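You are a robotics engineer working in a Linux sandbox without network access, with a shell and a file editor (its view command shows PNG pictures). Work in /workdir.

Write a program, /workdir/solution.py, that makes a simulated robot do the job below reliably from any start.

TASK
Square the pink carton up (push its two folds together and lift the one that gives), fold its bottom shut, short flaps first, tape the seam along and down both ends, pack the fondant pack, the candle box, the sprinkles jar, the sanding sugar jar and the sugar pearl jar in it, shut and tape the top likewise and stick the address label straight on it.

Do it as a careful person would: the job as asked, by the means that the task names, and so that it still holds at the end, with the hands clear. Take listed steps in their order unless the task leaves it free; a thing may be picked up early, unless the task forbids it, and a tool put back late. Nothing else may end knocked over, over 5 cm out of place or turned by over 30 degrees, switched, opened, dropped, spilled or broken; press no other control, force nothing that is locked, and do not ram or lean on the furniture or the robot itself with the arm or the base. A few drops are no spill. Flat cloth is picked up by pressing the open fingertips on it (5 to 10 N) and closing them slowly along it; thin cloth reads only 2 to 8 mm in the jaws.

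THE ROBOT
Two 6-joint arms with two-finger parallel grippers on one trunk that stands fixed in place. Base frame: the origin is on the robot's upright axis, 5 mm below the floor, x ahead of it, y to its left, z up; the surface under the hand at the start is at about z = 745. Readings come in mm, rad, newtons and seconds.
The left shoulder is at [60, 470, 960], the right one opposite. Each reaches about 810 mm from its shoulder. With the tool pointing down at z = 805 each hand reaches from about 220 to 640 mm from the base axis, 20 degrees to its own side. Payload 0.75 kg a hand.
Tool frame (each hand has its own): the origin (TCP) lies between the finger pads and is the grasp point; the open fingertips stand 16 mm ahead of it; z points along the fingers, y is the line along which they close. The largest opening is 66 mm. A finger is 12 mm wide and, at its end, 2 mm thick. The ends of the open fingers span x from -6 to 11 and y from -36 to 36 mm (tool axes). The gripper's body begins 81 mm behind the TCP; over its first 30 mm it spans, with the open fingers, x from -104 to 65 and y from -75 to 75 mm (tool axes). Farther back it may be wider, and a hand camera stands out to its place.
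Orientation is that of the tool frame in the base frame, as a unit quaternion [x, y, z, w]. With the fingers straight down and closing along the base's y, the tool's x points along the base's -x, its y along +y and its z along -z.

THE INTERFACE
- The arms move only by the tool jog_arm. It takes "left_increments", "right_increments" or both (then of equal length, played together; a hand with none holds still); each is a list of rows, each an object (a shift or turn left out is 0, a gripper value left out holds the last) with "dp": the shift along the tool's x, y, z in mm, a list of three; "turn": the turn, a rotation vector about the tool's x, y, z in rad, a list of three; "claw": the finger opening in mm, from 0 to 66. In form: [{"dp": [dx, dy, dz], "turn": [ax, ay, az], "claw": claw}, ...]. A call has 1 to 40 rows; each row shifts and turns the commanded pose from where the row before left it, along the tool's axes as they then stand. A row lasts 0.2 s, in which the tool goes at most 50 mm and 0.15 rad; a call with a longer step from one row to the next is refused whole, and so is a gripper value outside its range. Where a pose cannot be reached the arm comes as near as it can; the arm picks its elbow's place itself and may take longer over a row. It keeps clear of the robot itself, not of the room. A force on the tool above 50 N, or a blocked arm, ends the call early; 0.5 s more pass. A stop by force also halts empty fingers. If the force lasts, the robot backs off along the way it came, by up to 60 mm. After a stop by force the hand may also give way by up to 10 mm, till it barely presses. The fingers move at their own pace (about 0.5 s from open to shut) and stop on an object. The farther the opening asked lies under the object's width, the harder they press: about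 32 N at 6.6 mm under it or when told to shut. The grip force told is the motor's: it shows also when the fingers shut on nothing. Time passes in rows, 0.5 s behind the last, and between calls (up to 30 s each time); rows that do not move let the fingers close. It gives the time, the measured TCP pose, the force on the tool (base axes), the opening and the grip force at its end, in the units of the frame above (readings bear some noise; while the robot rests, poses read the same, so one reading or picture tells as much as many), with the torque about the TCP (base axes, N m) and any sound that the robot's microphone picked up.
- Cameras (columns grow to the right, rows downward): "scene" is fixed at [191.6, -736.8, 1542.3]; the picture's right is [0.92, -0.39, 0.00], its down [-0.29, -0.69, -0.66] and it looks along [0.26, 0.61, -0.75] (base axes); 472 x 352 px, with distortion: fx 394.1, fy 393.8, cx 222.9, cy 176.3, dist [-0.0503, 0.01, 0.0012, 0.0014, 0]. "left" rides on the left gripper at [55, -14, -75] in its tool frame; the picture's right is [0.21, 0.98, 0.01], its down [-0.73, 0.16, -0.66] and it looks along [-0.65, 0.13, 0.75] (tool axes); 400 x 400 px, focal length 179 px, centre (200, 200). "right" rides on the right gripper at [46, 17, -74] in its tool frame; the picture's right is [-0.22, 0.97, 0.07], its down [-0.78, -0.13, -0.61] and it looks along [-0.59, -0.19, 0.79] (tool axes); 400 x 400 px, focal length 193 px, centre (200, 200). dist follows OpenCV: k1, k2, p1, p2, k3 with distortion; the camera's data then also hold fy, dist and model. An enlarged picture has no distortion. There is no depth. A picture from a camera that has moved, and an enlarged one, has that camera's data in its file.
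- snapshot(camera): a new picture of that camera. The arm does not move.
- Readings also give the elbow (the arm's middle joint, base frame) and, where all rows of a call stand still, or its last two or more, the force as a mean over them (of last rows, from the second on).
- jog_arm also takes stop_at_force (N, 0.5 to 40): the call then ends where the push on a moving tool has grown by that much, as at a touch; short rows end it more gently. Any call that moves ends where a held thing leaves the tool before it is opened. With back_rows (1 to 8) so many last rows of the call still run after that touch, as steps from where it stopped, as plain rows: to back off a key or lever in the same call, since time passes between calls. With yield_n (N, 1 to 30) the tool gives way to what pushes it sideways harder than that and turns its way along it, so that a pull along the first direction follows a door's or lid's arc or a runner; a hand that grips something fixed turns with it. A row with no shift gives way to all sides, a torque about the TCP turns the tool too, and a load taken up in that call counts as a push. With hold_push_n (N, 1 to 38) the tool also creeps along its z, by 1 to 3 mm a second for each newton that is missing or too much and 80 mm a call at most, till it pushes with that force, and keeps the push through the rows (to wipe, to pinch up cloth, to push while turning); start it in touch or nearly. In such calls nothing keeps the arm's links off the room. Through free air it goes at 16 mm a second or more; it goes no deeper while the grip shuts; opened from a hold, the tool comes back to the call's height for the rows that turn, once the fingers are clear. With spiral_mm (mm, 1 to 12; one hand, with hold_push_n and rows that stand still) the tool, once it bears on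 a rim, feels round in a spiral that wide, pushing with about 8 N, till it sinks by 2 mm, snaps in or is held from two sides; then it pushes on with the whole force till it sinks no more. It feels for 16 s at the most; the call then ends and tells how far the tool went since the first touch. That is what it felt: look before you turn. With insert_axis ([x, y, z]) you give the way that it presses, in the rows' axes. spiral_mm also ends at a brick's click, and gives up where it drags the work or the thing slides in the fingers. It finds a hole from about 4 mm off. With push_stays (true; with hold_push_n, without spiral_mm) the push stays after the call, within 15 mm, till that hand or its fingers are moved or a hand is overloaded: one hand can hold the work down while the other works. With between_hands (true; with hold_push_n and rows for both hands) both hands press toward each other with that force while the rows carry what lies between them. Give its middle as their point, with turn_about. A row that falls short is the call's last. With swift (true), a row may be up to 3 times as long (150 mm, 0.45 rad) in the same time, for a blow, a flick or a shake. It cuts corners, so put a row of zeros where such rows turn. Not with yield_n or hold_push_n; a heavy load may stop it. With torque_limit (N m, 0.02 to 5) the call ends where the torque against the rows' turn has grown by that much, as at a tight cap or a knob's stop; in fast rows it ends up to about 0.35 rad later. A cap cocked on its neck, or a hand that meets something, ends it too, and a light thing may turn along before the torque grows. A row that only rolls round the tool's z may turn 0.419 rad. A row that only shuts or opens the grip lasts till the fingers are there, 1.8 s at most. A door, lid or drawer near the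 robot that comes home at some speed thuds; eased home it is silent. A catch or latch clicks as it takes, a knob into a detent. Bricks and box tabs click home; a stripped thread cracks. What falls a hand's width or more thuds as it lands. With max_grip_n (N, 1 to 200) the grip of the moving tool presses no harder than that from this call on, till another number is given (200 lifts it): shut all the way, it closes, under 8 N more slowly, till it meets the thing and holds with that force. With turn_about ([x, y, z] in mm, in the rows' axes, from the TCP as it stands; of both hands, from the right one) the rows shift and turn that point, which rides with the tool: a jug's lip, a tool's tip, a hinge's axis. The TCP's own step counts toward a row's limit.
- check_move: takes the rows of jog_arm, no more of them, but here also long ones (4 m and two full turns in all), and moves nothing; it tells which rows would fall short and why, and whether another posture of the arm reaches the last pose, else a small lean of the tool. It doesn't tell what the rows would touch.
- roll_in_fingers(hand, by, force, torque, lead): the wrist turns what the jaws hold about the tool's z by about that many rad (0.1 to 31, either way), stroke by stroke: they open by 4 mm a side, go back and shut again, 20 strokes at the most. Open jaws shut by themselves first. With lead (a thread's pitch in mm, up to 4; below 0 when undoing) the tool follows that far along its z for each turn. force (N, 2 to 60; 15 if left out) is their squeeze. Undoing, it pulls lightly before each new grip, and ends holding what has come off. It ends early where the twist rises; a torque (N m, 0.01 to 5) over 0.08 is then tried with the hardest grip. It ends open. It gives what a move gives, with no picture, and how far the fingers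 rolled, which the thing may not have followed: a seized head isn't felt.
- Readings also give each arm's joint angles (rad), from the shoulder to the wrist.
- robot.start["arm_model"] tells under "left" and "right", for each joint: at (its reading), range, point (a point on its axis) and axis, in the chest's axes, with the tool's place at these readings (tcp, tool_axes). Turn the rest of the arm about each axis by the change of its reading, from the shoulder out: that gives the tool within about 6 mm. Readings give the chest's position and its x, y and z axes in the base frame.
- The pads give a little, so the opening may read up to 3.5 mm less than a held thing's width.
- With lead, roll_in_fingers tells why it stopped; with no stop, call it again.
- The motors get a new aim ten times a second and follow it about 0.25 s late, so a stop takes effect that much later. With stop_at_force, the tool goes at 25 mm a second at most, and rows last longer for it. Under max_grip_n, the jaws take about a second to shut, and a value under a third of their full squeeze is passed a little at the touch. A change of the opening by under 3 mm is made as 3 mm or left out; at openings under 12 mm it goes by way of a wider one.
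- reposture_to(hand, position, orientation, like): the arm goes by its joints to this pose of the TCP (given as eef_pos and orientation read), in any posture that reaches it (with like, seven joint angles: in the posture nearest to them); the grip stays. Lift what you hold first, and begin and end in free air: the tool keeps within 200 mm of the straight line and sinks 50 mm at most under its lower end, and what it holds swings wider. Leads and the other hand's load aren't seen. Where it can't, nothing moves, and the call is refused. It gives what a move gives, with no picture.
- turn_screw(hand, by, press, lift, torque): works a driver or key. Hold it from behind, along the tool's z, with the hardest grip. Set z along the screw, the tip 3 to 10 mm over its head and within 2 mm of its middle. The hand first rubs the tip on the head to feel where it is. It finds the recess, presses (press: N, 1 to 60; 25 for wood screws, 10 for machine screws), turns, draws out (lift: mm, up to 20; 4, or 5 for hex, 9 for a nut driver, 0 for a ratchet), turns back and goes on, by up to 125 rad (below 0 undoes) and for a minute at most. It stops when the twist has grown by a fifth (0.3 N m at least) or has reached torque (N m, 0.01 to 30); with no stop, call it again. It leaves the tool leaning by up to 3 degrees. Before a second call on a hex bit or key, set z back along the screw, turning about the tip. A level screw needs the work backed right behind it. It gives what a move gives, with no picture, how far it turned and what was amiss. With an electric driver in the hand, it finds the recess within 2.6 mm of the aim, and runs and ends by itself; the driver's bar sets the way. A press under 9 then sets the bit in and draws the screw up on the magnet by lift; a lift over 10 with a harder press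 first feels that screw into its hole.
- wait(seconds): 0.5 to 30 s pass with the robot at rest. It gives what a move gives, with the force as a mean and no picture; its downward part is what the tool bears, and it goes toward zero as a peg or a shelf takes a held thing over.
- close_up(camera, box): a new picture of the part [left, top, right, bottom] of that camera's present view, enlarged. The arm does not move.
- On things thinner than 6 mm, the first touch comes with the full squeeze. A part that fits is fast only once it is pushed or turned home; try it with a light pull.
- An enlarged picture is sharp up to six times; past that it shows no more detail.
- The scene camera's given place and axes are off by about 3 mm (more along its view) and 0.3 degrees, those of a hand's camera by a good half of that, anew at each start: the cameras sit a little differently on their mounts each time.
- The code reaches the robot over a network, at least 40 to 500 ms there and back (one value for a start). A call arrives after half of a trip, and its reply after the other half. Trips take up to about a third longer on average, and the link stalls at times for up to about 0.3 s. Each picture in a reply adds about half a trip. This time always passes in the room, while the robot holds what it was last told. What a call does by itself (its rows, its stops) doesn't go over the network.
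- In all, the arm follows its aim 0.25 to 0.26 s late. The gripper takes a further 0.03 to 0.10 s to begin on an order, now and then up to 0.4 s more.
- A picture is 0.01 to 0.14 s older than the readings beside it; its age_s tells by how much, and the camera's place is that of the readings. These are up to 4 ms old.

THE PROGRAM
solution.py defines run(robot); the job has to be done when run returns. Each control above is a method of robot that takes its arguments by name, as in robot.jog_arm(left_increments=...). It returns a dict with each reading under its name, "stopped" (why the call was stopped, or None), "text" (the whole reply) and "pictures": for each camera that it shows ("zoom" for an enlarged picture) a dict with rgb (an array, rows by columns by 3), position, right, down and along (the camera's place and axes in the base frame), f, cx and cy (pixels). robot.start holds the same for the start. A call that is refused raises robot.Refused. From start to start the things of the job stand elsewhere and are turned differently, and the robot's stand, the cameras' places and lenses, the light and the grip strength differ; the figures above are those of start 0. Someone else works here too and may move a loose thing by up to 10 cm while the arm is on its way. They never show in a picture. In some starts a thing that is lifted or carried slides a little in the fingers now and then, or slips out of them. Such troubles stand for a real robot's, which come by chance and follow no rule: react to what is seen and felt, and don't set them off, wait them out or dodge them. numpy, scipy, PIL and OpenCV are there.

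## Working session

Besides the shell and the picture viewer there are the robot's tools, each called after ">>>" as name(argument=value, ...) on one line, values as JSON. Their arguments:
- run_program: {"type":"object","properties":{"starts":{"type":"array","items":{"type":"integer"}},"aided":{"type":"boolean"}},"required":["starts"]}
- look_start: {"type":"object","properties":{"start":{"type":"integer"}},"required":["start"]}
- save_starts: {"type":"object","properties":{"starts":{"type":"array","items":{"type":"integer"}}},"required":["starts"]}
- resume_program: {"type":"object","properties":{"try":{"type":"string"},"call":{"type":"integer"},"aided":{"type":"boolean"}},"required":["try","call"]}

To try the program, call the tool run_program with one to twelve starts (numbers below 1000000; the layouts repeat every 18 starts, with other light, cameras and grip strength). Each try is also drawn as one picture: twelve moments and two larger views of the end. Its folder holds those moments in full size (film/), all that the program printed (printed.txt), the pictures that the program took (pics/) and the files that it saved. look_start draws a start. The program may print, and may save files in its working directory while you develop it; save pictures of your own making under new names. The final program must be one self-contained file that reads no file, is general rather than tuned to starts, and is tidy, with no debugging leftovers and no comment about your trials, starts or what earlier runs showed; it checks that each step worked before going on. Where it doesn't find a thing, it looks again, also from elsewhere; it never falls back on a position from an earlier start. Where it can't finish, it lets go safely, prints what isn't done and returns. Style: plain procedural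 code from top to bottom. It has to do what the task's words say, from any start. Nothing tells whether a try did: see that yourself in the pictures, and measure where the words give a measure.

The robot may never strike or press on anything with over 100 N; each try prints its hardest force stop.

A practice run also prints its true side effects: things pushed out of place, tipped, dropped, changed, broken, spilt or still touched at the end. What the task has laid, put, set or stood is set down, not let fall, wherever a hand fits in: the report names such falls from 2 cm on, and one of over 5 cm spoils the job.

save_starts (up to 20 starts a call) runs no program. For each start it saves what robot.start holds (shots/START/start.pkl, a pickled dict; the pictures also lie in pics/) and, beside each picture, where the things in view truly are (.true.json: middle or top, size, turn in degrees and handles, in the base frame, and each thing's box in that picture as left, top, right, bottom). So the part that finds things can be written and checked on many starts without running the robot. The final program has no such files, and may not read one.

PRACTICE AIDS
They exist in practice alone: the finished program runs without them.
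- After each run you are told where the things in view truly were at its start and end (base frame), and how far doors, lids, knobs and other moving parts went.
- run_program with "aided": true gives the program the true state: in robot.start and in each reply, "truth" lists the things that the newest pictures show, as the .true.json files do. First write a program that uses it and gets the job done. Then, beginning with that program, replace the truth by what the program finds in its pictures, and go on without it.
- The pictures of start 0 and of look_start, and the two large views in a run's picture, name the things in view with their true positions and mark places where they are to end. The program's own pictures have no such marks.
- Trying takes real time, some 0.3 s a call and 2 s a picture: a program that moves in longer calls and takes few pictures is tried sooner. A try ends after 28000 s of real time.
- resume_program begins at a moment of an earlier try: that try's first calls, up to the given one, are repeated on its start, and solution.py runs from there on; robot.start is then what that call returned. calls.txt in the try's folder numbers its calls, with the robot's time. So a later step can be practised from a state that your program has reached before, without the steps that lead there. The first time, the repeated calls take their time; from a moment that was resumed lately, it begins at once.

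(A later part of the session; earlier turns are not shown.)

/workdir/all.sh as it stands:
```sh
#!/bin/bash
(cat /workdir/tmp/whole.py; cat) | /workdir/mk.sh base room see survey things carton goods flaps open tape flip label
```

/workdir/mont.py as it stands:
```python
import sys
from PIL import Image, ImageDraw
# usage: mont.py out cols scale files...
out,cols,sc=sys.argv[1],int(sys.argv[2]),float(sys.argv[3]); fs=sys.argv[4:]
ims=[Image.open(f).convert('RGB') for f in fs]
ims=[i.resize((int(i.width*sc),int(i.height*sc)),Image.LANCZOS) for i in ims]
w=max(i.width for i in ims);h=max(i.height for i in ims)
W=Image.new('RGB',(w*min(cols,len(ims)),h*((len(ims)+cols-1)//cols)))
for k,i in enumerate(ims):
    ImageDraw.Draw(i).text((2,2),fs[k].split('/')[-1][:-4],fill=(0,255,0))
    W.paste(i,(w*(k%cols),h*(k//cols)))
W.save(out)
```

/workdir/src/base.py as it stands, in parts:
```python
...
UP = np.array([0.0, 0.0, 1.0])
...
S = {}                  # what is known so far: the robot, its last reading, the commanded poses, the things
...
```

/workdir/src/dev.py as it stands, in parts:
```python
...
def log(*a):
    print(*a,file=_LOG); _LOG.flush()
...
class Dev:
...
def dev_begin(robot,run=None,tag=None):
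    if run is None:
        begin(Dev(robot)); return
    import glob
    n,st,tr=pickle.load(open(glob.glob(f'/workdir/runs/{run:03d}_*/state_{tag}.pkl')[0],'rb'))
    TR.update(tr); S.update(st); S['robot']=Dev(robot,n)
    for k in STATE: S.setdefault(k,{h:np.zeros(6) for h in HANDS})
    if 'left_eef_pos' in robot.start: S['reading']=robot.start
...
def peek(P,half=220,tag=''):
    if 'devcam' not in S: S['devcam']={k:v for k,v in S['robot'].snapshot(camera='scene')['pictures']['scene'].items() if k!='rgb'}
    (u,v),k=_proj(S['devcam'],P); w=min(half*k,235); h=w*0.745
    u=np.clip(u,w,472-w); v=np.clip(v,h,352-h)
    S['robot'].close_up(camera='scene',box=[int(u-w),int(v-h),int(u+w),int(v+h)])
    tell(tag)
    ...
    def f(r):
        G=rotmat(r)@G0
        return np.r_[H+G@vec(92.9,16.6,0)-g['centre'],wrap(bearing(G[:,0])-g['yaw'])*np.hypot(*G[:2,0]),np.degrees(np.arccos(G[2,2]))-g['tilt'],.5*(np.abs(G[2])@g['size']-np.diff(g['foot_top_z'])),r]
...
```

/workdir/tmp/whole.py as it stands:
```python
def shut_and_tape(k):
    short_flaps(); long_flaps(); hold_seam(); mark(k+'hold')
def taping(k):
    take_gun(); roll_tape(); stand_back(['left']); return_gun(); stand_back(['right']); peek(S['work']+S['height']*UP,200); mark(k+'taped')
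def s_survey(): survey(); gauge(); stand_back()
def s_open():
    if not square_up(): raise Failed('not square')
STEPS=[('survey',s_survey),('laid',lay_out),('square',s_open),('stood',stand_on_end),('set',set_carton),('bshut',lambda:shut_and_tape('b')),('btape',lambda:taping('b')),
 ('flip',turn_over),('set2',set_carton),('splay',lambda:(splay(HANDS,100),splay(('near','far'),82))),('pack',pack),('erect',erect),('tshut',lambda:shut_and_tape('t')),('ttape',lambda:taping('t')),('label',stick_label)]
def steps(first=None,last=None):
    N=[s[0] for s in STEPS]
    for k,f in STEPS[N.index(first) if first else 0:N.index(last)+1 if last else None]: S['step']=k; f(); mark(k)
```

```bash
cd /workdir && cat src/open.py src/tape.py src/flip.py src/label.py; cat dry.py dryall.sh
```

```text
# ---------------------------------------------------------------- squaring the carton up

def flat_block(x, y, yaw, margin):
    return block((x, y, S["table"]), spin(UP, yaw), (370 + 2 * margin, 251 + 2 * margin, 200))


def at_left_fold(flat, s, z, pitch=50, ahead=0, down=0):
    """The left fingertips at s along the carton, counted from the middle of its lower long wall."""
    a = heading(flat[2])
    R = aim(slant(a, pitch), x=np.cross(a, UP))
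    return way(vec(*flat[:2], S["table"] + z) + (s - 75) * a - TIP * R[:, 2], R, 0, ahead * a - down * UP)


def at_right_fold(flat, s, z, pitch=81, back=0, down=0, finger=-1):
    """The right hand's leading fingertip at s along the carton; `finger` tells which fingertip bears the push."""
    a = heading(flat[2])
    R, push = aim(slant(-a, pitch), x=np.cross(a, UP)), -back * a - down * UP
    return way(vec(*flat[:2], S["table"] + z) + (s - 75) * a - R @ vec(0, -34, TIP), R, 66,
               np.r_[push, np.cross(R @ vec(0, finger * 0.034, 0.016), push)])


def fold_zones(flat):
    """The room that the hands need at the two folds."""
    Q, middle = spin(UP, flat[2]), vec(*flat[:2], S["table"])
    return [block(middle + Q @ vec(-260, 0, 50), Q, (170, 76, 100)), block(middle + Q @ vec(-290, 70, 110), Q, (100, 110, 100)),
            block(middle + Q @ vec(200, 0, 50), Q, (60, 50, 100))]


def slide_path(goal, bulge):
    change = np.r_[goal[:2] - S["flat"][:2], wrap(goal[2] - S["flat"][2])]
    return [S["flat"] + t * change + np.sin(np.pi * t) * np.r_[bulge, 0] for t in np.linspace(0, 1, 9)]


def best_slide(goals):
    """Of the places for the flat carton the one with most room, and the way to it."""
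    fixed = np.vstack([footprint(S["things"][name]) for name in ("gun", "handle", "roller", "label")])
    goods, ways = [footprint(S["things"][name]) for name in GRIP_FORCE], []
    for goal in goals:
        if reaches("left", at_left_fold(goal, -130, 120), at_left_fold(goal, -100, 0), at_left_fold(goal, -100, 0, 41)):
            for bulge in vec((0, 0), (0, -50), (-50, 0), (50, 0), (0, 50), (-40, -40), (0, -100)):
                path = slide_path(goal, bulge)
                zones = [flat_block(*place, 0) for place in path[2:]] + fold_zones(goal)
                room = min(gaps(fixed, zones).min(), gaps(np.vstack([footprint(zone) for zone in zones[:7]]), [S["things"]["leaflet"]]).min())
                merit = (4 * min(room, 15) - 10 * sum(gaps(ring, zones).min() < 5 for ring in goods) - 0.05 * np.linalg.norm(bulge)
                         - np.abs(goal - (S["work"][0] + 10, -270, -85)) @ (0.2, 0.05, 0.3))
                ways.append((merit, room, path))
    log('slide', *[np.round(v) for v in max(ways, key=lambda w: w[0])[:2]], np.array(max(ways, key=lambda w: w[0])[2][::4]).round().tolist())
    return max(ways, key=lambda w: w[0])[2]


def slide(path):
    """Draw the flat carton along a path, with the right hand's open fingertips pressed on it."""
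    def on_carton(x, y, yaw, press):
        lean = np.clip((np.hypot(x - 60, y + 470) - 500) / 400, 0, 0.27)
        R = aim(-UP, x=heading(yaw - 90)) @ spin(vec(0, 1, 0), -np.degrees(lean))
        return way(vec(x, y, S["table"] + 9) + 15 * heading(yaw) - TIP * R[:, 2], R, 66, -press * UP)

    ways = [on_carton(*place, 12) for place in path]
    travel(right=[onto("right", raised(ways[0], 110), *ways), raised(ways[0], 20)])
    move(right=[raised(ways[0], 0), ways[0]], speed=50)
    rep('press', 'right')
    move(right=ways + [ways[-1], raised(ways[-1], 0), raised(ways[-1], 110)], speed=70, turn=0.06)
    stand_back(["right"])


def lay_out():
    """Slide the flat carton to where both hands reach its folds, and take the goods out of the way."""
    goal = best_slide(lattice((S["work"][0] - 30, S["work"][0] + 30, 4), (-320, -160, 9), (-103, -79, 4)))[-1]
    stand = [block(S["work"] + 30 * heading(WORK_YAW), spin(UP, WORK_YAW), (440, 230, 200)), block(S["work"], np.eye(3), (290, 290, 200), True)]
    for _ in range(5):
        path, S["carton blocks"] = best_slide([goal]), [dict(flat_block(*S["flat"], 0), size=vec(370, 251, 24))]
        clear([flat_block(*place, 3) for place in path[2:]] + fold_zones(goal) + stand)
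        before = S["flat"]
        if see_flat_carton() < 0.4:
            raise Failed("the flat carton is not to be seen")
        if np.linalg.norm(S["flat"][:2] - goal[:2]) < 10 and abs(wrap(S["flat"][2] - goal[2])) < 4:
            S["carton blocks"] = []
            return
        if np.linalg.norm(S["flat"] - before) < 15:
            slide([place + (S["flat"] - before) * (1 - k / 8) for k, place in enumerate(path)])
            see_flat_carton()
    raise Failed("the flat carton could not be slid into reach")


def square_up():
    """Push the two folds together, lift the one that gives, and bend it well over so that it stays square."""
    flat = S["flat"]

    def fold(angle, push=0, pitch=81, down=0, s=0, z=0):
        c, h = 150 * heading(angle)[:2]
        line = push * unit((220 + c, h))
        return at_right_fold(flat, 110 + c + s, h + z - 1, pitch, line[0], line[1] + down, 1 if down else -1)

    def stop(pitch, push=7):
        return at_left_fold(flat, -110, 1, pitch, push, 3)

    travel(left=[onto("left", at_left_fold(flat, -130, 120)), at_left_fold(flat, -130, 20)],
           right=[onto("right", at_right_fold(flat, 275, 120)), at_right_fold(flat, 275, 20)])
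    move(left=[at_left_fold(flat, -118, 12), at_left_fold(flat, -116, 1, 50, 0, 2), at_left_fold(flat, -116, 1, 50, 2, 2)],
         right=[at_right_fold(flat, 275, 10), at_right_fold(flat, 275, 4), at_right_fold(flat, 254, 4, 81, 2)], speed=30)
    rep('at'); mark('at')
    for push in (5, 9, 12, 15, 18):
        move(left=[at_left_fold(flat, -116, 1, 50, min(push, 9), 3)] * 3, right=[at_right_fold(flat, 253, 24, 81, push)] * 3, speed=30)
        p, R = pose("right")
        height = (p + R @ vec(0, -34, TIP))[2] - S["table"]
        rep(f'push {push} h {height:.0f}'); peek(vec(*flat[:2], 780), 240)
        if height > 16 and push > 5:
            break
    move(left=[stop(50, 9)] + [stop(pitch) for pitch in (49, 48, 47, 45, 42, 41)],
         right=[fold(10, 12)] + [fold(angle, 7) for angle in (25, 40, 55, 70, 85, 100)], speed=50)
    rep('100'); peek(vec(*flat[:2], 800), 240)
    move(right=fold(100, 3, 90, 18, 0, -3), speed=60)
    move(left=[at_left_fold(flat, -112, 3, 41), at_left_fold(flat, -122, 25, 42), at_left_fold(flat, -145, 100, 42), at_left_fold(flat, -230, 190, 45)], speed=80)
    move(right=[fold(angle, 0, 90, 14, angle - 100, -3) for angle in (110, 120, 133, 133)], speed=40)
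    rep('135'); peek(vec(*flat[:2], 800), 240)
    S["robot"].wait(seconds=2)
    move(right=[fold(angle, 0, 90, 0, 33) for angle in (133, 120, 105, 90)] + [fold(90, 0, 90, 0, 55, 50)], speed=50)
    stand_back()
    return see_lying_carton(np.r_[vec(*flat[:2]) - 40 * heading(flat[2])[:2], flat[2]])


def see_lying_carton(place):
    S["lying"], quality = match_carton(lying_faces, np.r_[place[:3], 90], (25, 25, 8, 15))
    return quality > 0.55 and abs(S["lying"][3] - 90) < 12


def stand_on_end():
    """Take the squared carton by the upper one of its near flaps and tip it up onto its far ones."""
    x, y, yaw, corner = S["lying"]
    a, b = heading(yaw), heading(yaw + 90)
    edge, grip = vec(x, y, S["table"] + 3) + 125.5 * b, 151.5 * UP + (150 * heading(corner)[0] - 20) * a - 242.5 * b
    draw = (S["work"] - (15, 65, 0) - edge - 76 * b) * (1, 1, 0)
    ways = [way(edge + spin(a, -t) @ grip + draw * t / 90 + 0.08 * min(t, 70, 4 * (90 - t)) * UP, spin(a, -max(t, 28)) @ aim(b, x=a)) for t in range(0, 91, 10)]
    before = way(ways[0]["p"] - 50 * ways[0]["R"][:, 2], ways[0]["R"], 50)
    travel(right=[onto("right", raised(before, 60), before, *ways), before])
    move(right=[ways[0], way(claw=0), way()], speed=60)
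    rep('pinch', 'right')
    move(right=ways + [way()], speed=80)
    rep('tipped', 'right'); peek(S["work"] + 90 * UP, 260)
    move(right=[way(claw=40), way(), raised(ways[-1], 70)], speed=80)
    stand_back(["right"])
    S["height"], S["standing"] = 175.5, np.r_[(edge + 76 * b + draw)[:2], yaw, 90, 0, 0, 0, 0]


# ---------------------------------------------------------------- the tape gun

GUN_TILT = spin(vec(0, 1, 0), 20)
ROLLER = vec(-183, -33.5, -8) @ GUN_TILT           # in the tool frame
GUN_AXES = GUN_TILT.T @ np.diag([-1.0, 1, -1])
GUN_POINTS = ROLLER + np.vstack([lattice((-154, -46, 3), (6, 114, 3), (-28, 28, 2)), lattice((0, 14, 2), (-14, 14, 2), (-28, 28, 2))]) @ GUN_AXES.T


def gun_ways(swing, lift=0):
    """Way points that roll the gun, which lies on its side, up onto its roller; it is shifted and turned by `swing`."""
    handle, u = vec(*S["seen"]["gun"][:2], S["table"] + 29), heading(S["seen"]["gun"][2])
    v, ways = np.cross(UP, u), []
    R, p, foot = aim(-UP, x=-u) @ GUN_TILT, handle + 45 * u - 6 * UP, handle + 232 * u - 40 * v - 29 * UP
    for t in np.linspace(0, 1, 5):
        Q = spin(UP, swing[2] * t) @ spin(v, 20 * t) @ spin(u, 70 * t)
        ways.append(way(vec(*p[:2] + swing[:2] * t, S["table"] + (Q @ (p - foot))[2] + lift * t), Q @ R))
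    return ways


def best_swing():
    """The least shift and turn with which the arm gets the gun up, clear of the other things."""
    swings, others = [], [S["things"]["leaflet"], PLATFORM, block(S["work"], spin(UP, WORK_YAW), (230, 170, 360))]
    for swing in lattice((-100, 100, 5), (-50, 150, 5), (-90, 30, 9)):
        ways = gun_ways(swing)
        rollers = np.array([w["p"] + w["R"] @ ROLLER for w in ways])
        if on_table(rollers).min() > min(on_table(rollers)[0] - 5, 25) and reaches("right", raised(ways[0], 100), *ways, raised(ways[-1], 170)):
            room = min(gaps(np.vstack([hand_points(w["p"], w["R"], 20), w["p"] + GUN_POINTS @ w["R"].T]), others).min() for w in ways)
            swings.append((5 * min(room, 35) - np.linalg.norm(rollers[-1] - rollers[0]) - 0.3 * abs(swing[2]), swing))
    if not swings:
        raise Failed("the tape gun is out of reach")
    log('swing', *max(swings, key=lambda s: s[0]))
    return max(swings, key=lambda s: s[0])[1]


def take_gun():
    for _ in range(5):
        before, S["swing"] = S["seen"]["gun"], best_swing()
        ways = gun_ways(S["swing"])
        travel(right=onto("right", dict(raised(ways[0], 100), claw=60), *ways))
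        look_for("gun", "right")
        if np.abs(S["seen"]["gun"] - before).max() < 12:
            ways = gun_ways(S["swing"])
            travel(right=dict(raised(ways[0], 50), claw=45))
            move(right=[ways[0], way(claw=0), way()], speed=80, max_grip_n=200)
            rep('gun', 'right')
            if 12 < opening("right") < 28:
                move(right=ways[1:] + [raised(ways[-1], 170)], speed=100)
            if 12 < opening("right") < 28:
                return
            let_go("right", 50)
    raise Failed("the tape gun could not be taken")


def return_gun():
    ways = gun_ways(S["swing"], 12)[::-1]
    travel(right=onto("right", raised(ways[0], 170), *ways))
    move(right=ways + [way(claw=45), way(), raised(ways[-1], 120)], speed=100)


def roll_tape():
    box = C, a, m = see_carton((90, 90, 90, 90))

    def gun(s, z, lean, ahead=0, up=0):
        R, push = spin(m, -lean) @ np.column_stack([-UP, a, -m]) @ GUN_AXES.T, ahead * a + up * UP
        return way(C + s * a + z * UP - R @ ROLLER, R, push=np.r_[push, np.cross(R @ ROLLER / 1000, push)])

    far = [gun(150, -62, -15), gun(125, -62, -15, -3), gun(125, -62, -15, -3), gun(125, -12, -15, -2), gun(133, 0, -15), gun(130, 28, -8), gun(95, 26, 0),
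           gun(85, 14, 0, -1, -6), gun(75, 14, 0, -1, -8)]
    near = [gun(-95, 14, 10, -1, -8), gun(-112, 15, 20, -1, -2), gun(-138, 14, 35, -1), gun(-142, 0, 52, -1), gun(-135, -18, 57, 0, -1),
            gun(-125, -24, 56, 2, -1), gun(-125, -32, 54, 2, -2), gun(-125, -46, 50, 2, -2)]
    cut = [gun(-126, -48, 42, 2, -2), gun(-130, -48, 30, 2, -2), gun(-180, -20, 30), gun(-190, 60, 0)]
    travel(right=[onto("right", raised(far[0], 30 * UP - 130 * m), *far, *near, *cut), far[0]])
    rp = lambda P=C: (rep(), peek(P, 240), 'blue tape gun' in TR and gunrep(C, a, m))
    rp(C + 100 * a + 50 * UP); mark('pre')
    move(right=far[1:], speed=40); rp(C + 50 * a + 50 * UP)
    R = aim(slant(heading(-90), 52), x=a)
    anchor = on_flap(box, "left", 90, 18, R, -30, 1, 16)
    travel(left=[way(aimed("left")[0] + 40 * UP - 20 * a), way(aimed("left")[0] + 50 * UP - 40 * a + 80 * m), onto("left", raised(anchor, 40 * UP + 20 * m), anchor)])
    move(left=[raised(anchor, 10), anchor], speed=60); rp(); mark('anchor')
    log(move(right=near, speed=50)); rp(C - 100 * a)
    log(move(right=cut, speed=50)); rp(C - 100 * a)
    travel(left=raised(anchor, 70 * UP + 100 * m), right=raised(cut[-1], 50 * a - 150 * m)); mark('cut')


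def turn_over():
    """Clamp the carton between the fingertips of both hands, lift it, turn it end over end and set it down."""
    C, a, m = see_carton((90, 90, 90, 90))

    def clamp(hand, turned, height, tilt, gap=0, press=10):
        inward = -SIDE[hand] * m
        if hand == "left":
            R = spin(m, turned - 20) @ aim(slant(inward, 45 * tilt), x=-a) @ spin(UP, turned / 15)
        else:
            R = spin(m, turned - 33) @ aim(inward, x=UP) @ spin(vec(0, 1, 0), -11 * tilt)
        middle = (C + (S["work"] - C) * turned / 180) * (1, 1, 0) + (S["table"] + height) * UP
        return way(middle - (78 + gap) * inward - TIP * R[:, 2], R, 0 if hand == "left" else 66, press * inward)

    steps = [(0, 106, 1, 40, 0), (0, 106, 1, 0, 0), (0, 106, 1)] + [(turned, 200, 0) for turned in range(0, 181, 30)] + [(180, 110, -1), (180, 66, -1)]
    ways = {hand: [clamp(hand, *step) for step in steps] for hand in HANDS}
    travel(**{hand: [onto(hand, clamp(hand, 0, 190, 1, 70, 0), *ways[hand]), ways[hand][0]] for hand in HANDS})
    for i, j in ((1, 4), (4, 10), (10, 12)):
        log(move(**{hand: ways[hand][i:j] for hand in HANDS}, speed=80, turn=0.1)); rep(); peek(C, 280)
    move(**{hand: [clamp(hand, 180, 70, -1, 0, 0), clamp(hand, 180, 90, -1, 40, 0), raised(clamp(hand, 165, 90, -1, 50, 0), 120)] for hand in HANDS})
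    stand_back()
    S["height"], S["standing"] = 103.5, np.r_[S["work"][:2], bearing(a), 90, 0, 0, 0, 0]


# ---------------------------------------------------------------- the label

def take_label():
    """Pinch the label's free end and draw it off the feeder. Gives how far it is turned in the fingers."""
    def ways_at(skew):
        x, y, yaw = S["seen"]["label"][:3]
        e, R = heading(yaw), aim(slant(heading(yaw - skew), 20), x=heading(yaw - skew + 90))
        p = vec(x, y, S["table"] + 74.5) - 42 * e - TIP * R[:, 2]
        return [way(p - back * e + up * UP, R, claw) for back, up, claw in
                ((40, 70, 60), (40, 0, 30), (0, 0, 30), (0, 0, 0), (0, 0, 0), (30, 5, 0), (100, 35, 0), (100, 140, 0))]

    for _ in range(5):
        before = S["seen"]["label"]
        skew = next((skew for skew in (0, 10, 20, 30) if reaches("left", *ways_at(skew))), 0)
        travel(left=onto("left", *ways_at(skew)))
        look_for("label", "left")
        if np.abs(S["seen"]["label"] - before).max() < 12:
            ways = ways_at(skew)
            travel(left=ways[1])
            move(left=ways[2:], speed=45, max_grip_n=200)
            rep('label', 'left'); peek(aimed('left')[0], 200)
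            return skew
    raise Failed("the label could not be taken")


def stick_label():
    C, a, m = see_carton((90, 90, 90, 90))
    skew = take_label()
    R = spin(UP, -skew) @ aim(slant(a, 25), x=m)
    for aside in (0, 10, 20, 30):
        middle = C + aside * m + 3 * UP
        lay = [way(middle + s * a + h * UP - TIP * R[:, 2], R) for s, h in ((-22, 85), (-22, 63), (-26, 48), (-37, 23), (-42, 6))]
        if reaches("left", *lay):
            break
    log('label', skew, aside)

    def dab(s, R, claw, press):
        point = way(middle + s * a - TIP * R[:, 2], R, claw, -press * UP)
        return [raised(point, 16), raised(point, 0), point, point, raised(point, 0), raised(point, 16)]

    travel(left=[onto("left", *lay), lay[1]])
    move(left=lay[2:], speed=40); peek(C, 150)
    tack = dab(35, aim(0.3 * m - UP, x=m), 0, 8)
    travel(right=[onto("right", raised(tack[0], 50), *tack), tack[0]])
    move(right=tack[1:4], speed=40)
    move(left=[way(claw=10), way(), raised(lay[-1], 7 * UP - 34 * a)], speed=40); peek(C, 150)
    move(right=tack[4:] + [raised(tack[-1], 20)], left=[way(), way(), raised(lay[-1], 90 * UP - 34 * a + 150 * m)])
    dabs = [point for s in (45, 22, 0, -22, -45) for point in dab(s, aim(-UP, x=-a), 44, 10)]
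    travel(right=onto("right", raised(dabs[0], 10), *dabs))
    move(right=dabs + [raised(dabs[-1], 80)], speed=50)
    stand_back(); peek(C, 150)
"""dry.py layouts : play all steps on an ideal robot with stubbed vision, watching clearances"""
import sys,os,pickle,shutil,traceback,warnings
d=f'/tmp/dry{os.getpid()}'; os.makedirs(d); os.chdir(d)
exec(open('/workdir/solution.py').read())
V=os.environ.get('V')
log=(lambda *a:print('   ',*a) if a[0] in('slide','shift','label','swing') else 0) if V else (lambda *a:0)
rep=peek=mark=tell=gauge=look_for=lambda *a,**k:0
class Fake:
    n=0
    def wait(s,**k): return S['reading']
def match_carton(shape,first,spread,cameras=0): return np.array(first,float),1
_slide=slide
def slide(path): _slide(path); S['flat']=path[-1]
_sb=stand_back
def stand_back(hands=HANDS):
    if sys._getframe(1).f_code.co_name=='set_carton': S['standing'][:3]=*S['work'][:2],WORK_YAW
    _sb(hands)
def survey(): pass
def hand_blocks(p,R,w): return [block(p+R@c,R,s) for c,s in (((0,0,-96),(50,150,30)),((0,0,-150),(70,70,100)),((-85,0,-118),(52,42,44)),((52,0,-85),(26,60,30)),((0,0,-60),(44,w+40,40)),((0,0,-15),(20,w+14,55)))]
def play(plan,options):
    st=[f.name for f in traceback.extract_stack()]; where=S['step']+':'+next(n for n in st[::-1] if n not in('play','move','travel','let_go','stand_back'))+('/back' if 'stand_back' in st else '')
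    fr=sys._getframe(); name=None
    while fr:
        if fr.f_code.co_name in('pick','put'): name=fr.f_locals['name']
        fr=fr.f_back
    r=S['reading']=dict(S['reading']); passed={h:[S['command'][h]]+[ordered(h,*s[:2]) for s,_ in rows] for h,rows in plan.items()}
    for i in range(len(next(iter(plan.values())))):
        r['time']+=.2
        for h,rows in plan.items():
            q=rows[i][0][0]-S['offset'][h]; p,R=arm_points(h,q)[2:]
            r[h+'_eef_pos']=p-S['base'][h]; r[h+'_orientation']=Rotation.from_matrix(R).as_quat(); r[h+'_joint angles']=np.insert(q,2,0); Q[h]=arm_points(h,rows[i][0][0])
            if rows[i][1] is not None: r[h+'_gripper_width']=rows[i][1] or (S['things'][name]['size'][1] if name else 20*('gun' in where))
            if abs(q[4])<.12: hit(where,h[0]+' q5',-1)
        P={h:hand_points(*Q[h][2:],opening(h)) for h in HANDS}
        for h in plan:
            pts=np.vstack([P[h],np.linspace(Q[h][0],Q[h][1],6)-35*UP])
            if h=='right' and opening(h)==20 and 'tape' in where: pts=np.vstack([pts,Q[h][2]+(ROLLER+GUN@GUN_AXES.T)@Q[h][3].T])
            for k,b in S['things'].items():
                if k==name or (k in('gun','handle','roller') and 'tape' in where) or (k=='label' and 'take_label' in where): continue
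                hit(where,h[0]+' '+k,gaps(pts,[b]).min()-3)
            hit(where,h[0]+' table',P[h][42:,2].min()-S['table']-3)
            hit(where,h[0]+' platform',gaps(P[h],[block((0,0,783),np.eye(3),(356,1200,100))]).min()-10)
            if 'standing' in S and ('stand_back' in st or 'travel' in st):
                x,y,w=S['standing'][:3]; hit(where,h[0]+' carton',gaps(pts,carton_blocks((vec(x,y,S['table']+S['height']),heading(w),heading(w+90)),{} if 'shut' in where else dict(zip(FLAPS,S['standing'][4:])))).min()+4)
        hit(where,'hands',gaps(P['left'],hand_blocks(*Q['right'][2:],opening('right'))).min()-5)
    r['time']+=1
    return None,passed
GUN=np.array([vec(132,27,z)+54*heading(t) for t in range(0,360,20) for z in(-28,28)]+[vec(-60,0,0),vec(232,-33.5,0)])-(232,-33.5,0)
def hit(w,k,g):
    if g<0 and V and V in w+k: print(w,k,round(g),*[(Q[h][2]-S['work']).round() for h in HANDS])
    if g<0 and not(w=='pack:put' and 'carton' in k): H.setdefault(w,{})[k]=min(H.get(w,{}).get(k,0),round(g))
for st in map(int,sys.argv[1:]):
    S.clear(); S.update(pickle.load(open(f'/workdir/tmp/sv{st}.pkl','rb')),robot=Fake()); H={}; Q={h:arm_points(h,joints(h)) for h in HANDS}
    if 'work_place' in globals(): S['work']=work_place()
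    try: steps(None,os.environ.get('L'))
    except Exception as e: print(st,'EXC',repr(e)[:90],[(f.name,f.lineno) for f in traceback.extract_tb(e.__traceback__)][2:6])
    for w in H:
        for k,g in H[w].items(): print('HIT',w,k,'|',st,g)
shutil.rmtree(d)
sh /workdir/tmp/both.sh /workdir/dry.py | python3 -c "
import sys
H={}
for l in sys.stdin:
    if l.startswith('HIT'): k,v=l[4:].split('|'); H.setdefault(k,[]).append(v.split())
    else: print(l.rstrip()[:220])
for k,v in H.items(): print(k,' '.join(a+':'+b for a,b in v) if len(v)<7 else f'{len(v)}x worst {min(int(b) for a,b in v)}')
"
```

```bash
cd /workdir && cat >> tmp/whole.py <<'E'
def tried(first=None,last=None):
    import traceback
    try: steps(first,last); log('END ok')
    except Exception as e:
        log('END',S['step'],repr(e)[:200],[(f.name,f.lineno) for f in traceback.extract_tb(e.__traceback__)][2:7]); peek(S['work']+60*UP,330)
E
./all.sh <<'E'
def run(robot):
    dev_begin(robot); tried()
E
cat mk.sh show.sh ed.py
```

```text
#!/bin/bash
# usage: mk.sh parts... < experiment
cd /workdir; cat > tmp/exp.py; (for p in "$@"; do cat src/$p.py; done; cat src/dev.py tmp/exp.py; cat <<'F'

_run=run
def run(robot):
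    import traceback
    try: _run(robot)
    except Exception as e:
        log('EXC',repr(e)[:300],[(f.name,f.lineno) for f in traceback.extract_tb(e.__traceback__)][1:],traceback.extract_tb(e.__traceback__)[1].line[:80])
F
) > solution.py; python3 -m py_compile solution.py
#!/bin/bash
# usage: show.sh cols scale [glob]
cd /workdir; d=${D:-$(ls -d runs/* | tail -1)}; echo $d; grep -v "^MARK" $d/log.txt | sed 's/[a-z]bf=90 //g; s/[br]w=[0-9]* //g; s/ inside:[^N]*None//' | cut -c1-${W:-200}; grep "^MARK" $d/log.txt | awk '{printf "%s=%s ",$2,$4}'; tail -5 $d/printed.txt | cut -c1-300; python3 mont.py tmp/a.png ${1:-3} ${2:-1} $d/${3:-p0*.png} 2>/dev/null || python3 -c "from PIL import Image; Image.new(\"RGB\",(8,8)).save(\"tmp/a.png\")"
def sub(f,*pairs):
    p=f'/workdir/src/{f}.py' if '.' not in f else '/workdir/'+f; s=open(p).read()
    for a,b in zip(pairs[::2],pairs[1::2]):
        if a not in s: print('MISSING in',f,':',a[:70])
        s=s.replace(a,b)
    open(p,'w').write(s)
def redo(f,name,text):
    import re
    p=f'/workdir/src/{f}.py'; s=open(p).read(); m=re.search(r'^def '+name+r'\(.*?(?=^\n\n\S|\Z)',s,re.S|re.M)
    open(p,'w').write(s[:m.start()]+text.strip('\n')+'\n'+s[m.end():] if text else s[:m.start()].rstrip('\n')+'\n'+s[m.end():])
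```

>>> run_program(starts=[0,3,6,12], aided=true)

```text
start 0: the program ran to its end; ended at 183 s after 94 calls; force stops 0; side effects: none; picture: runs/072_start0/film.png
truly, at the start (base frame, mm): fondant pack middle [335.0, 125.0, 762.0], turned 91.0 degrees; pink carton inside top [444.0, -167.0, 823.0], turned -100.0 degrees; candle box middle [331.0, 8.0, 757.0], turned -79.0 degrees; sprinkles jar middle [350.0, 213.0, 781.0], turned 161.0 degrees; sanding sugar jar middle [493.0, 210.0, 781.0], turned -149.0 degrees; sugar pearl jar middle [492.0, -29.0, 781.0], turned 38.0 degrees; address label middle [577.0, 89.0, 820.0], turned -91.0 degrees; pink carton front bottom flap middle [401.0, -159.0, 747.0], turned to 0.0 degrees (shut 90.0, open 0.0); pink carton left bottom flap middle [411.0, -125.0, 753.0], turned to 0.0 degrees (shut 90.0, open 0.0); pink carton back bottom flap middle [374.0, -307.0, 756.0], turned to 0.0 degrees (shut 90.0, open 0.0); pink carton right bottom flap middle [372.0, -342.0, 749.0], turned to -0.0 degrees (shut 90.0, open 0.0); pink carton left wall middle [494.0, -140.0, 753.0], turned to 2.0 degrees (shut 90.0, open 0.0); pink carton back wall middle [462.0, -322.0, 756.0], turned to 178.0 degrees (shut 90.0, open 0.0); label feeder middle [603.0, 88.0, 782.0], turned -91.0 degrees; pink carton right wall middle [456.0, -357.0, 749.0], turned to 2.0 degrees (shut 90.0, open 0.0); pink carton left top flap middle [578.0, -155.0, 753.0], turned to 0.0 degrees (shut 90.0, open 0.0)
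truly, at the end (base frame, mm): pink carton middle [387.0, -200.0, 747.0], turned -80.0 degrees; fondant pack middle [335.0, 125.0, 762.0], turned 91.0 degrees; pink carton inside top [343.0, -208.0, 823.0], turned -80.0 degrees; candle box middle [418.0, 270.0, 757.0], turned -134.0 degrees; sprinkles jar middle [350.0, 213.0, 781.0], turned 161.0 degrees; sanding sugar jar middle [493.0, 210.0, 781.0], turned -149.0 degrees; sugar pearl jar middle [420.0, 150.0, 781.0], turned 83.0 degrees; address label middle [577.0, 89.0, 820.0], turned -91.0 degrees; pink carton back bottom flap middle [325.0, -364.0, 756.0], turned to -0.1 degrees (shut 90.0, open 0.0); pink carton back wall middle [413.0, -348.0, 756.0], turned to 178.0 degrees (shut 90.0, open 0.0); pink carton right wall middle [419.0, -383.0, 749.0], turned to 2.0 degrees (shut 90.0, open 0.0); pink carton front bottom flap middle [299.0, -216.0, 747.0], turned to 0.4 degrees (shut 90.0, open 0.0); pink carton left bottom flap middle [297.0, -181.0, 754.0], turned to -0.6 degrees (shut 90.0, open 0.0); label feeder middle [603.0, 88.0, 782.0], turned -91.0 degrees; pink carton back top flap middle [500.0, -332.0, 756.0], turned to 0.4 degrees (shut 90.0, open 0.0); pink carton left wall middle [380.0, -166.0, 753.0], turned to 2.0 degrees (shut 90.0, open 0.0)
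truly, parts that move: pink carton front bottom flap turns from 90 (shut) to 0 (open) degrees: 0 at the start, 0 to 0.4 on the way, 0.4 at the end; pink carton left bottom flap turns from 90 (shut) to 0 (open) degrees: 0 at the start, -0.6 to 0 on the way, -0.6 at the end; pink carton back bottom flap turns from 90 (shut) to 0 (open) degrees: 0 at the start, -0.1 to 0 on the way, -0.1 at the end; pink carton right bottom flap turns from 90 (shut) to 0 (open) degrees: -0 at the start, -0 to 0.3 on the way, 0.3 at the end; pink carton left wall turns from 90 (shut) to 0 (open) degrees: 2 at the start, 2 to 2 on the way, 2 at the end; pink carton back wall turns from 90 (shut) to 0 (open) degrees: 178 at the start, 178 to 178 on the way, 178 at the end; pink carton right wall turns from 90 (shut) to 0 (open) degrees: 2 at the start, 2 to 2 on the way, 2 at the end; pink carton left top flap turns from 90 (shut) to 0 (open) degrees: 0 at the start, 0 to 0.2 on the way, 0.2 at the end

start 3: the program ran to its end; ended at 174 s after 113 calls; force stops 0; side effects: none; picture: runs/072_start3/film.png
truly, at the start (base frame, mm): pink carton middle [387.0, -174.0, 737.0], turned -60.0 degrees; fondant pack middle [299.0, 43.0, 752.0], turned 70.0 degrees; pink carton inside top [348.0, -196.0, 814.0], turned -60.0 degrees; candle box middle [336.0, 198.0, 748.0], turned -94.0 degrees; sprinkles jar middle [394.0, 181.0, 772.0], turned 176.0 degrees; sanding sugar jar middle [403.0, 18.0, 772.0], turned 20.0 degrees; sugar pearl jar middle [532.0, -29.0, 772.0], turned 3.0 degrees; address label middle [538.0, 110.0, 811.0], turned -71.0 degrees; pink carton left bottom flap middle [296.0, -186.0, 744.0], turned to 0.0 degrees (shut 90.0, open 0.0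); pink carton left wall middle [369.0, -143.0, 744.0], turned to 2.0 degrees (shut 90.0, open 0.0); pink carton front bottom flap middle [310.0, -218.0, 737.0], turned to 0.0 degrees (shut 90.0, open 0.0); label feeder middle [562.0, 119.0, 773.0], turned -71.0 degrees; pink carton left top flap middle [443.0, -101.0, 744.0], turned to 0.0 degrees (shut 90.0, open 0.0); pink carton front top flap middle [464.0, -129.0, 737.0], turned to 0.0 degrees (shut 90.0, open 0.0); pink carton back bottom flap middle [385.0, -348.0, 747.0], turned to 0.0 degrees (shut 90.0, open 0.0); pink carton back wall middle [462.0, -304.0, 747.0], turned to 178.0 degrees (shut 90.0, open 0.0)
truly, at the end (base frame, mm): pink carton middle [384.0, -186.0, 737.0], turned -72.0 degrees; fondant pack middle [419.0, 270.0, 752.0], turned 75.0 degrees; pink carton inside top [342.0, -200.0, 814.0], turned -72.0 degrees; candle box middle [336.0, 198.0, 748.0], turned -94.0 degrees; sprinkles jar middle [394.0, 181.0, 772.0], turned 176.0 degrees; sanding sugar jar middle [274.0, 243.0, 772.0], turned 6.0 degrees; sugar pearl jar middle [532.0, -29.0, 772.0], turned 3.0 degrees; address label middle [538.0, 110.0, 811.0], turned -71.0 degrees; pink carton back bottom flap middle [345.0, -356.0, 747.0], turned to 0.0 degrees (shut 90.0, open 0.0); pink carton right bottom flap middle [359.0, -388.0, 740.0], turned to -0.0 degrees (shut 90.0, open 0.0); pink carton back wall middle [429.0, -329.0, 747.0], turned to 178.0 degrees (shut 90.0, open 0.0); pink carton front bottom flap middle [299.0, -213.0, 737.0], turned to 0.0 degrees (shut 90.0, open 0.0); pink carton right wall middle [440.0, -363.0, 740.0], turned to 2.0 degrees (shut 90.0, open 0.0); pink carton left bottom flap middle [293.0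, -179.0, 744.0], turned to 0.0 degrees (shut 90.0, open 0.0); pink carton left wall middle [374.0, -153.0, 744.0], turned to 2.0 degrees (shut 90.0, open 0.0); label feeder middle [562.0, 119.0, 773.0], turned -71.0 degrees
truly, parts that move: pink carton left bottom flap turns from 90 (shut) to 0 (open) degrees: 0 at the start, 0 to 0 on the way, 0 at the end; pink carton left wall turns from 90 (shut) to 0 (open) degrees: 2 at the start, 2 to 2 on the way, 2 at the end; pink carton front bottom flap turns from 90 (shut) to 0 (open) degrees: 0 at the start, 0 to 0 on the way, 0 at the end; pink carton left top flap turns from 90 (shut) to 0 (open) degrees: 0 at the start, 0 to 0 on the way, 0 at the end; pink carton front top flap turns from 90 (shut) to 0 (open) degrees: 0 at the start, 0 to 0 on the way, 0 at the end; pink carton back bottom flap turns from 90 (shut) to 0 (open) degrees: 0 at the start, 0 to 0 on the way, 0 at the end; pink carton back wall turns from 90 (shut) to 0 (open) degrees: 178 at the start, 178 to 178 on the way, 178 at the end; pink carton right bottom flap turns from 90 (shut) to 0 (open) degrees: -0 at the start, -0 to -0 on the way, -0 at the end

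start 6: the program ran to its end; ended at 240 s after 126 calls; force stops 1, the hardest at 50 N; side effects: order gun is still touched; order carton back bottom is still touched; picture: runs/072_start6/film.png
truly, at the start (base frame, mm): pink carton middle [432.0, -75.0, 740.0], turned -91.0 degrees; fondant pack middle [306.0, 216.0, 754.0], turned 5.0 degrees; pink carton inside top [387.0, -74.0, 817.0], turned -91.0 degrees; candle box middle [445.0, 245.0, 751.0], turned 86.0 degrees; sprinkles jar middle [333.0, 128.0, 772.0], turned -109.0 degrees; sanding sugar jar middle [458.0, 92.0, 772.0], turned 113.0 degrees; sugar pearl jar middle [368.0, 320.0, 772.0], turned 46.0 degrees; address label middle [582.0, 206.0, 813.0], turned -80.0 degrees; pink carton left bottom flap middle [348.0, -38.0, 747.0], turned to 0.0 degrees (shut 90.0, open 0.0); pink carton front bottom flap middle [343.0, -73.0, 740.0], turned to 0.0 degrees (shut 90.0, open 0.0); pink carton back bottom flap middle [339.0, -223.0, 749.0], turned to 0.0 degrees (shut 90.0, open 0.0); pink carton left wall middle [433.0, -40.0, 747.0], turned to 2.0 degrees (shut 90.0, open 0.0); pink carton back wall middle [428.0, -225.0, 749.0], turned to 178.0 degrees (shut 90.0, open 0.0); pink carton left top flap middle [518.0, -42.0, 747.0], turned to 0.0 degrees (shut 90.0, open 0.0); pink carton front top flap middle [521.0, -78.0, 740.0], turned to 0.0 degrees (shut 90.0, open 0.0); label feeder middle [608.0, 210.0, 776.0], turned -80.0 degrees
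truly, at the end (base frame, mm): pink carton middle [360.0, -335.0, 865.0], turned -10.0 degrees; fondant pack middle [306.0, 216.0, 754.0], turned 5.0 degrees; candle box middle [445.0, 245.0, 751.0], turned 86.0 degrees; sprinkles jar middle [333.0, 128.0, 772.0], turned -109.0 degrees; sanding sugar jar middle [458.0, 92.0, 772.0], turned 113.0 degrees; sugar pearl jar middle [368.0, 320.0, 772.0], turned 46.0 degrees; address label middle [582.0, 206.0, 813.0], turned -80.0 degrees; pink carton back wall middle [446.0, -208.0, 865.0], turned to 114.2 degrees (shut 90.0, open 0.0); blue tape gun middle [566.0, -373.0, 1006.0], turned -1.0 degrees; pink carton back bottom flap middle [447.0, -200.0, 953.0], turned to -11.6 degrees (shut 90.0, open 0.0); pink carton right bottom flap middle [506.0, -288.0, 949.0], turned to 11.1 degrees (shut 90.0, open 0.0); pink carton back top flap middle [446.0, -204.0, 776.0], turned to -5.5 degrees (shut 90.0, open 0.0); pink carton left wall middle [293.0, -250.0, 865.0], turned to 65.8 degrees (shut 90.0, open 0.0); pink carton front bottom flap middle [360.0, -334.0, 953.0], turned to 1.4 degrees (shut 90.0, open 0.0); pink carton right wall middle [513.0, -292.0, 865.0], turned to 65.8 degrees (shut 90.0, open 0.0); pink carton left bottom flap middle [292.0, -250.0, 950.0], turned to -1.4 degrees (shut 90.0, open 0.0)
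truly, parts that move: pink carton left bottom flap turns from 90 (shut) to 0 (open) degrees: 0 at the start, -2.8 to 0.8 on the way, -1.4 at the end; pink carton front bottom flap turns from 90 (shut) to 0 (open) degrees: 0 at the start, -0.6 to 9.5 on the way, 1.4 at the end; pink carton back bottom flap turns from 90 (shut) to 0 (open) degrees: 0 at the start, -32.9 to 0.5 on the way, -11.6 at the end; pink carton left wall turns from 90 (shut) to 0 (open) degrees: 2 at the start, 2 to 135 on the way, 65.8 at the end; pink carton back wall turns from 90 (shut) to 0 (open) degrees: 178 at the start, 45 to 178 on the way, 114.2 at the end; pink carton left top flap turns from 90 (shut) to 0 (open) degrees: 0 at the start, 0 to 0 on the way, -0 at the end; pink carton front top flap turns from 90 (shut) to 0 (open) degrees: 0 at the start, -5.4 to 1.3 on the way, -5.4 at the end; pink carton back top flap turns from 90 (shut) to 0 (open) degrees: 0 at the start, -17.4 to 1 on the way, -5.5 at the end

start 12: the program ran to its end; ended at 146 s after 92 calls; force stops 0; side effects: none; picture: runs/072_start12/film.png
truly, at the start (base frame, mm): fondant pack middle [287.0, 55.0, 759.0], turned -98.0 degrees; pink carton inside top [417.0, -257.0, 821.0], turned 12.0 degrees; candle box middle [417.0, 138.0, 754.0], turned 78.0 degrees; sprinkles jar middle [345.0, 232.0, 776.0], turned -41.0 degrees; sanding sugar jar middle [465.0, 9.0, 776.0], turned -91.0 degrees; sugar pearl jar middle [488.0, 251.0, 776.0], turned 85.0 degrees; address label middle [573.0, 36.0, 817.0], turned -93.0 degrees; pink carton left wall middle [373.0, -221.0, 750.0], turned to 2.0 degrees (shut 90.0, open 0.0); pink carton left top flap middle [356.0, -138.0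, 750.0], turned to 0.0 degrees (shut 90.0, open 0.0); pink carton left bottom flap middle [391.0, -304.0, 750.0], turned to 0.0 degrees (shut 90.0, open 0.0); pink carton front top flap middle [389.0, -127.0, 744.0], turned to 0.0 degrees (shut 90.0, open 0.0); pink carton front bottom flap middle [426.0, -301.0, 744.0], turned to 0.0 degrees (shut 90.0, open 0.0); label feeder middle [599.0, 35.0, 780.0], turned -93.0 degrees; pink carton back top flap middle [536.0, -96.0, 753.0], turned to 0.0 degrees (shut 90.0, open 0.0); pink carton back wall middle [554.0, -183.0, 753.0], turned to 178.0 degrees (shut 90.0, open 0.0); pink carton back bottom flap middle [572.0, -270.0, 753.0], turned to 0.0 degrees (shut 90.0, open 0.0)
truly, at the end (base frame, mm): pink carton middle [377.0, -197.0, 744.0], turned -82.0 degrees; fondant pack middle [287.0, 55.0, 759.0], turned -98.0 degrees; pink carton inside top [333.0, -203.0, 821.0], turned -82.0 degrees; candle box middle [417.0, 138.0, 754.0], turned 78.0 degrees; sprinkles jar middle [345.0, 232.0, 776.0], turned -41.0 degrees; sanding sugar jar middle [265.0, 201.0, 776.0], turned -136.0 degrees; sugar pearl jar middle [488.0, 251.0, 776.0], turned 85.0 degrees; address label middle [573.0, 36.0, 817.0], turned -93.0 degrees; pink carton back bottom flap middle [309.0, -357.0, 753.0], turned to 0.4 degrees (shut 90.0, open 0.0); pink carton back wall middle [398.0, -345.0, 753.0], turned to 178.0 degrees (shut 90.0, open 0.0); pink carton front bottom flap middle [289.0, -209.0, 744.0], turned to 0.0 degrees (shut 90.0, open 0.0); pink carton left bottom flap middle [288.0, -173.0, 750.0], turned to 0.2 degrees (shut 90.0, open 0.0); pink carton back top flap middle [486.0, -333.0, 753.0], turned to 0.2 degrees (shut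 90.0, open 0.0); pink carton right top flap middle [486.0, -369.0, 746.0], turned to 0.0 degrees (shut 90.0, open 0.0); pink carton left wall middle [373.0, -162.0, 750.0], turned to 2.0 degrees (shut 90.0, open 0.0); label feeder middle [599.0, 35.0, 780.0], turned -93.0 degrees
truly, parts that move: pink carton left wall turns from 90 (shut) to 0 (open) degrees: 2 at the start, 2 to 2 on the way, 2 at the end; pink carton left top flap turns from 90 (shut) to 0 (open) degrees: 0 at the start, 0 to 0.2 on the way, 0.2 at the end; pink carton left bottom flap turns from 90 (shut) to 0 (open) degrees: 0 at the start, 0 to 0.2 on the way, 0.2 at the end; pink carton front top flap turns from 90 (shut) to 0 (open) degrees: 0 at the start, 0 to 0 on the way, -0 at the end; pink carton front bottom flap turns from 90 (shut) to 0 (open) degrees: 0 at the start, 0 to 0 on the way, 0 at the end; pink carton back top flap turns from 90 (shut) to 0 (open) degrees: 0 at the start, 0 to 0.2 on the way, 0.2 at the end; pink carton back wall turns from 90 (shut) to 0 (open) degrees: 178 at the start, 178 to 178 on the way, 178 at the end; pink carton back bottom flap turns from 90 (shut) to 0 (open) degrees: 0 at the start, 0 to 0.5 on the way, 0.4 at the end
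```

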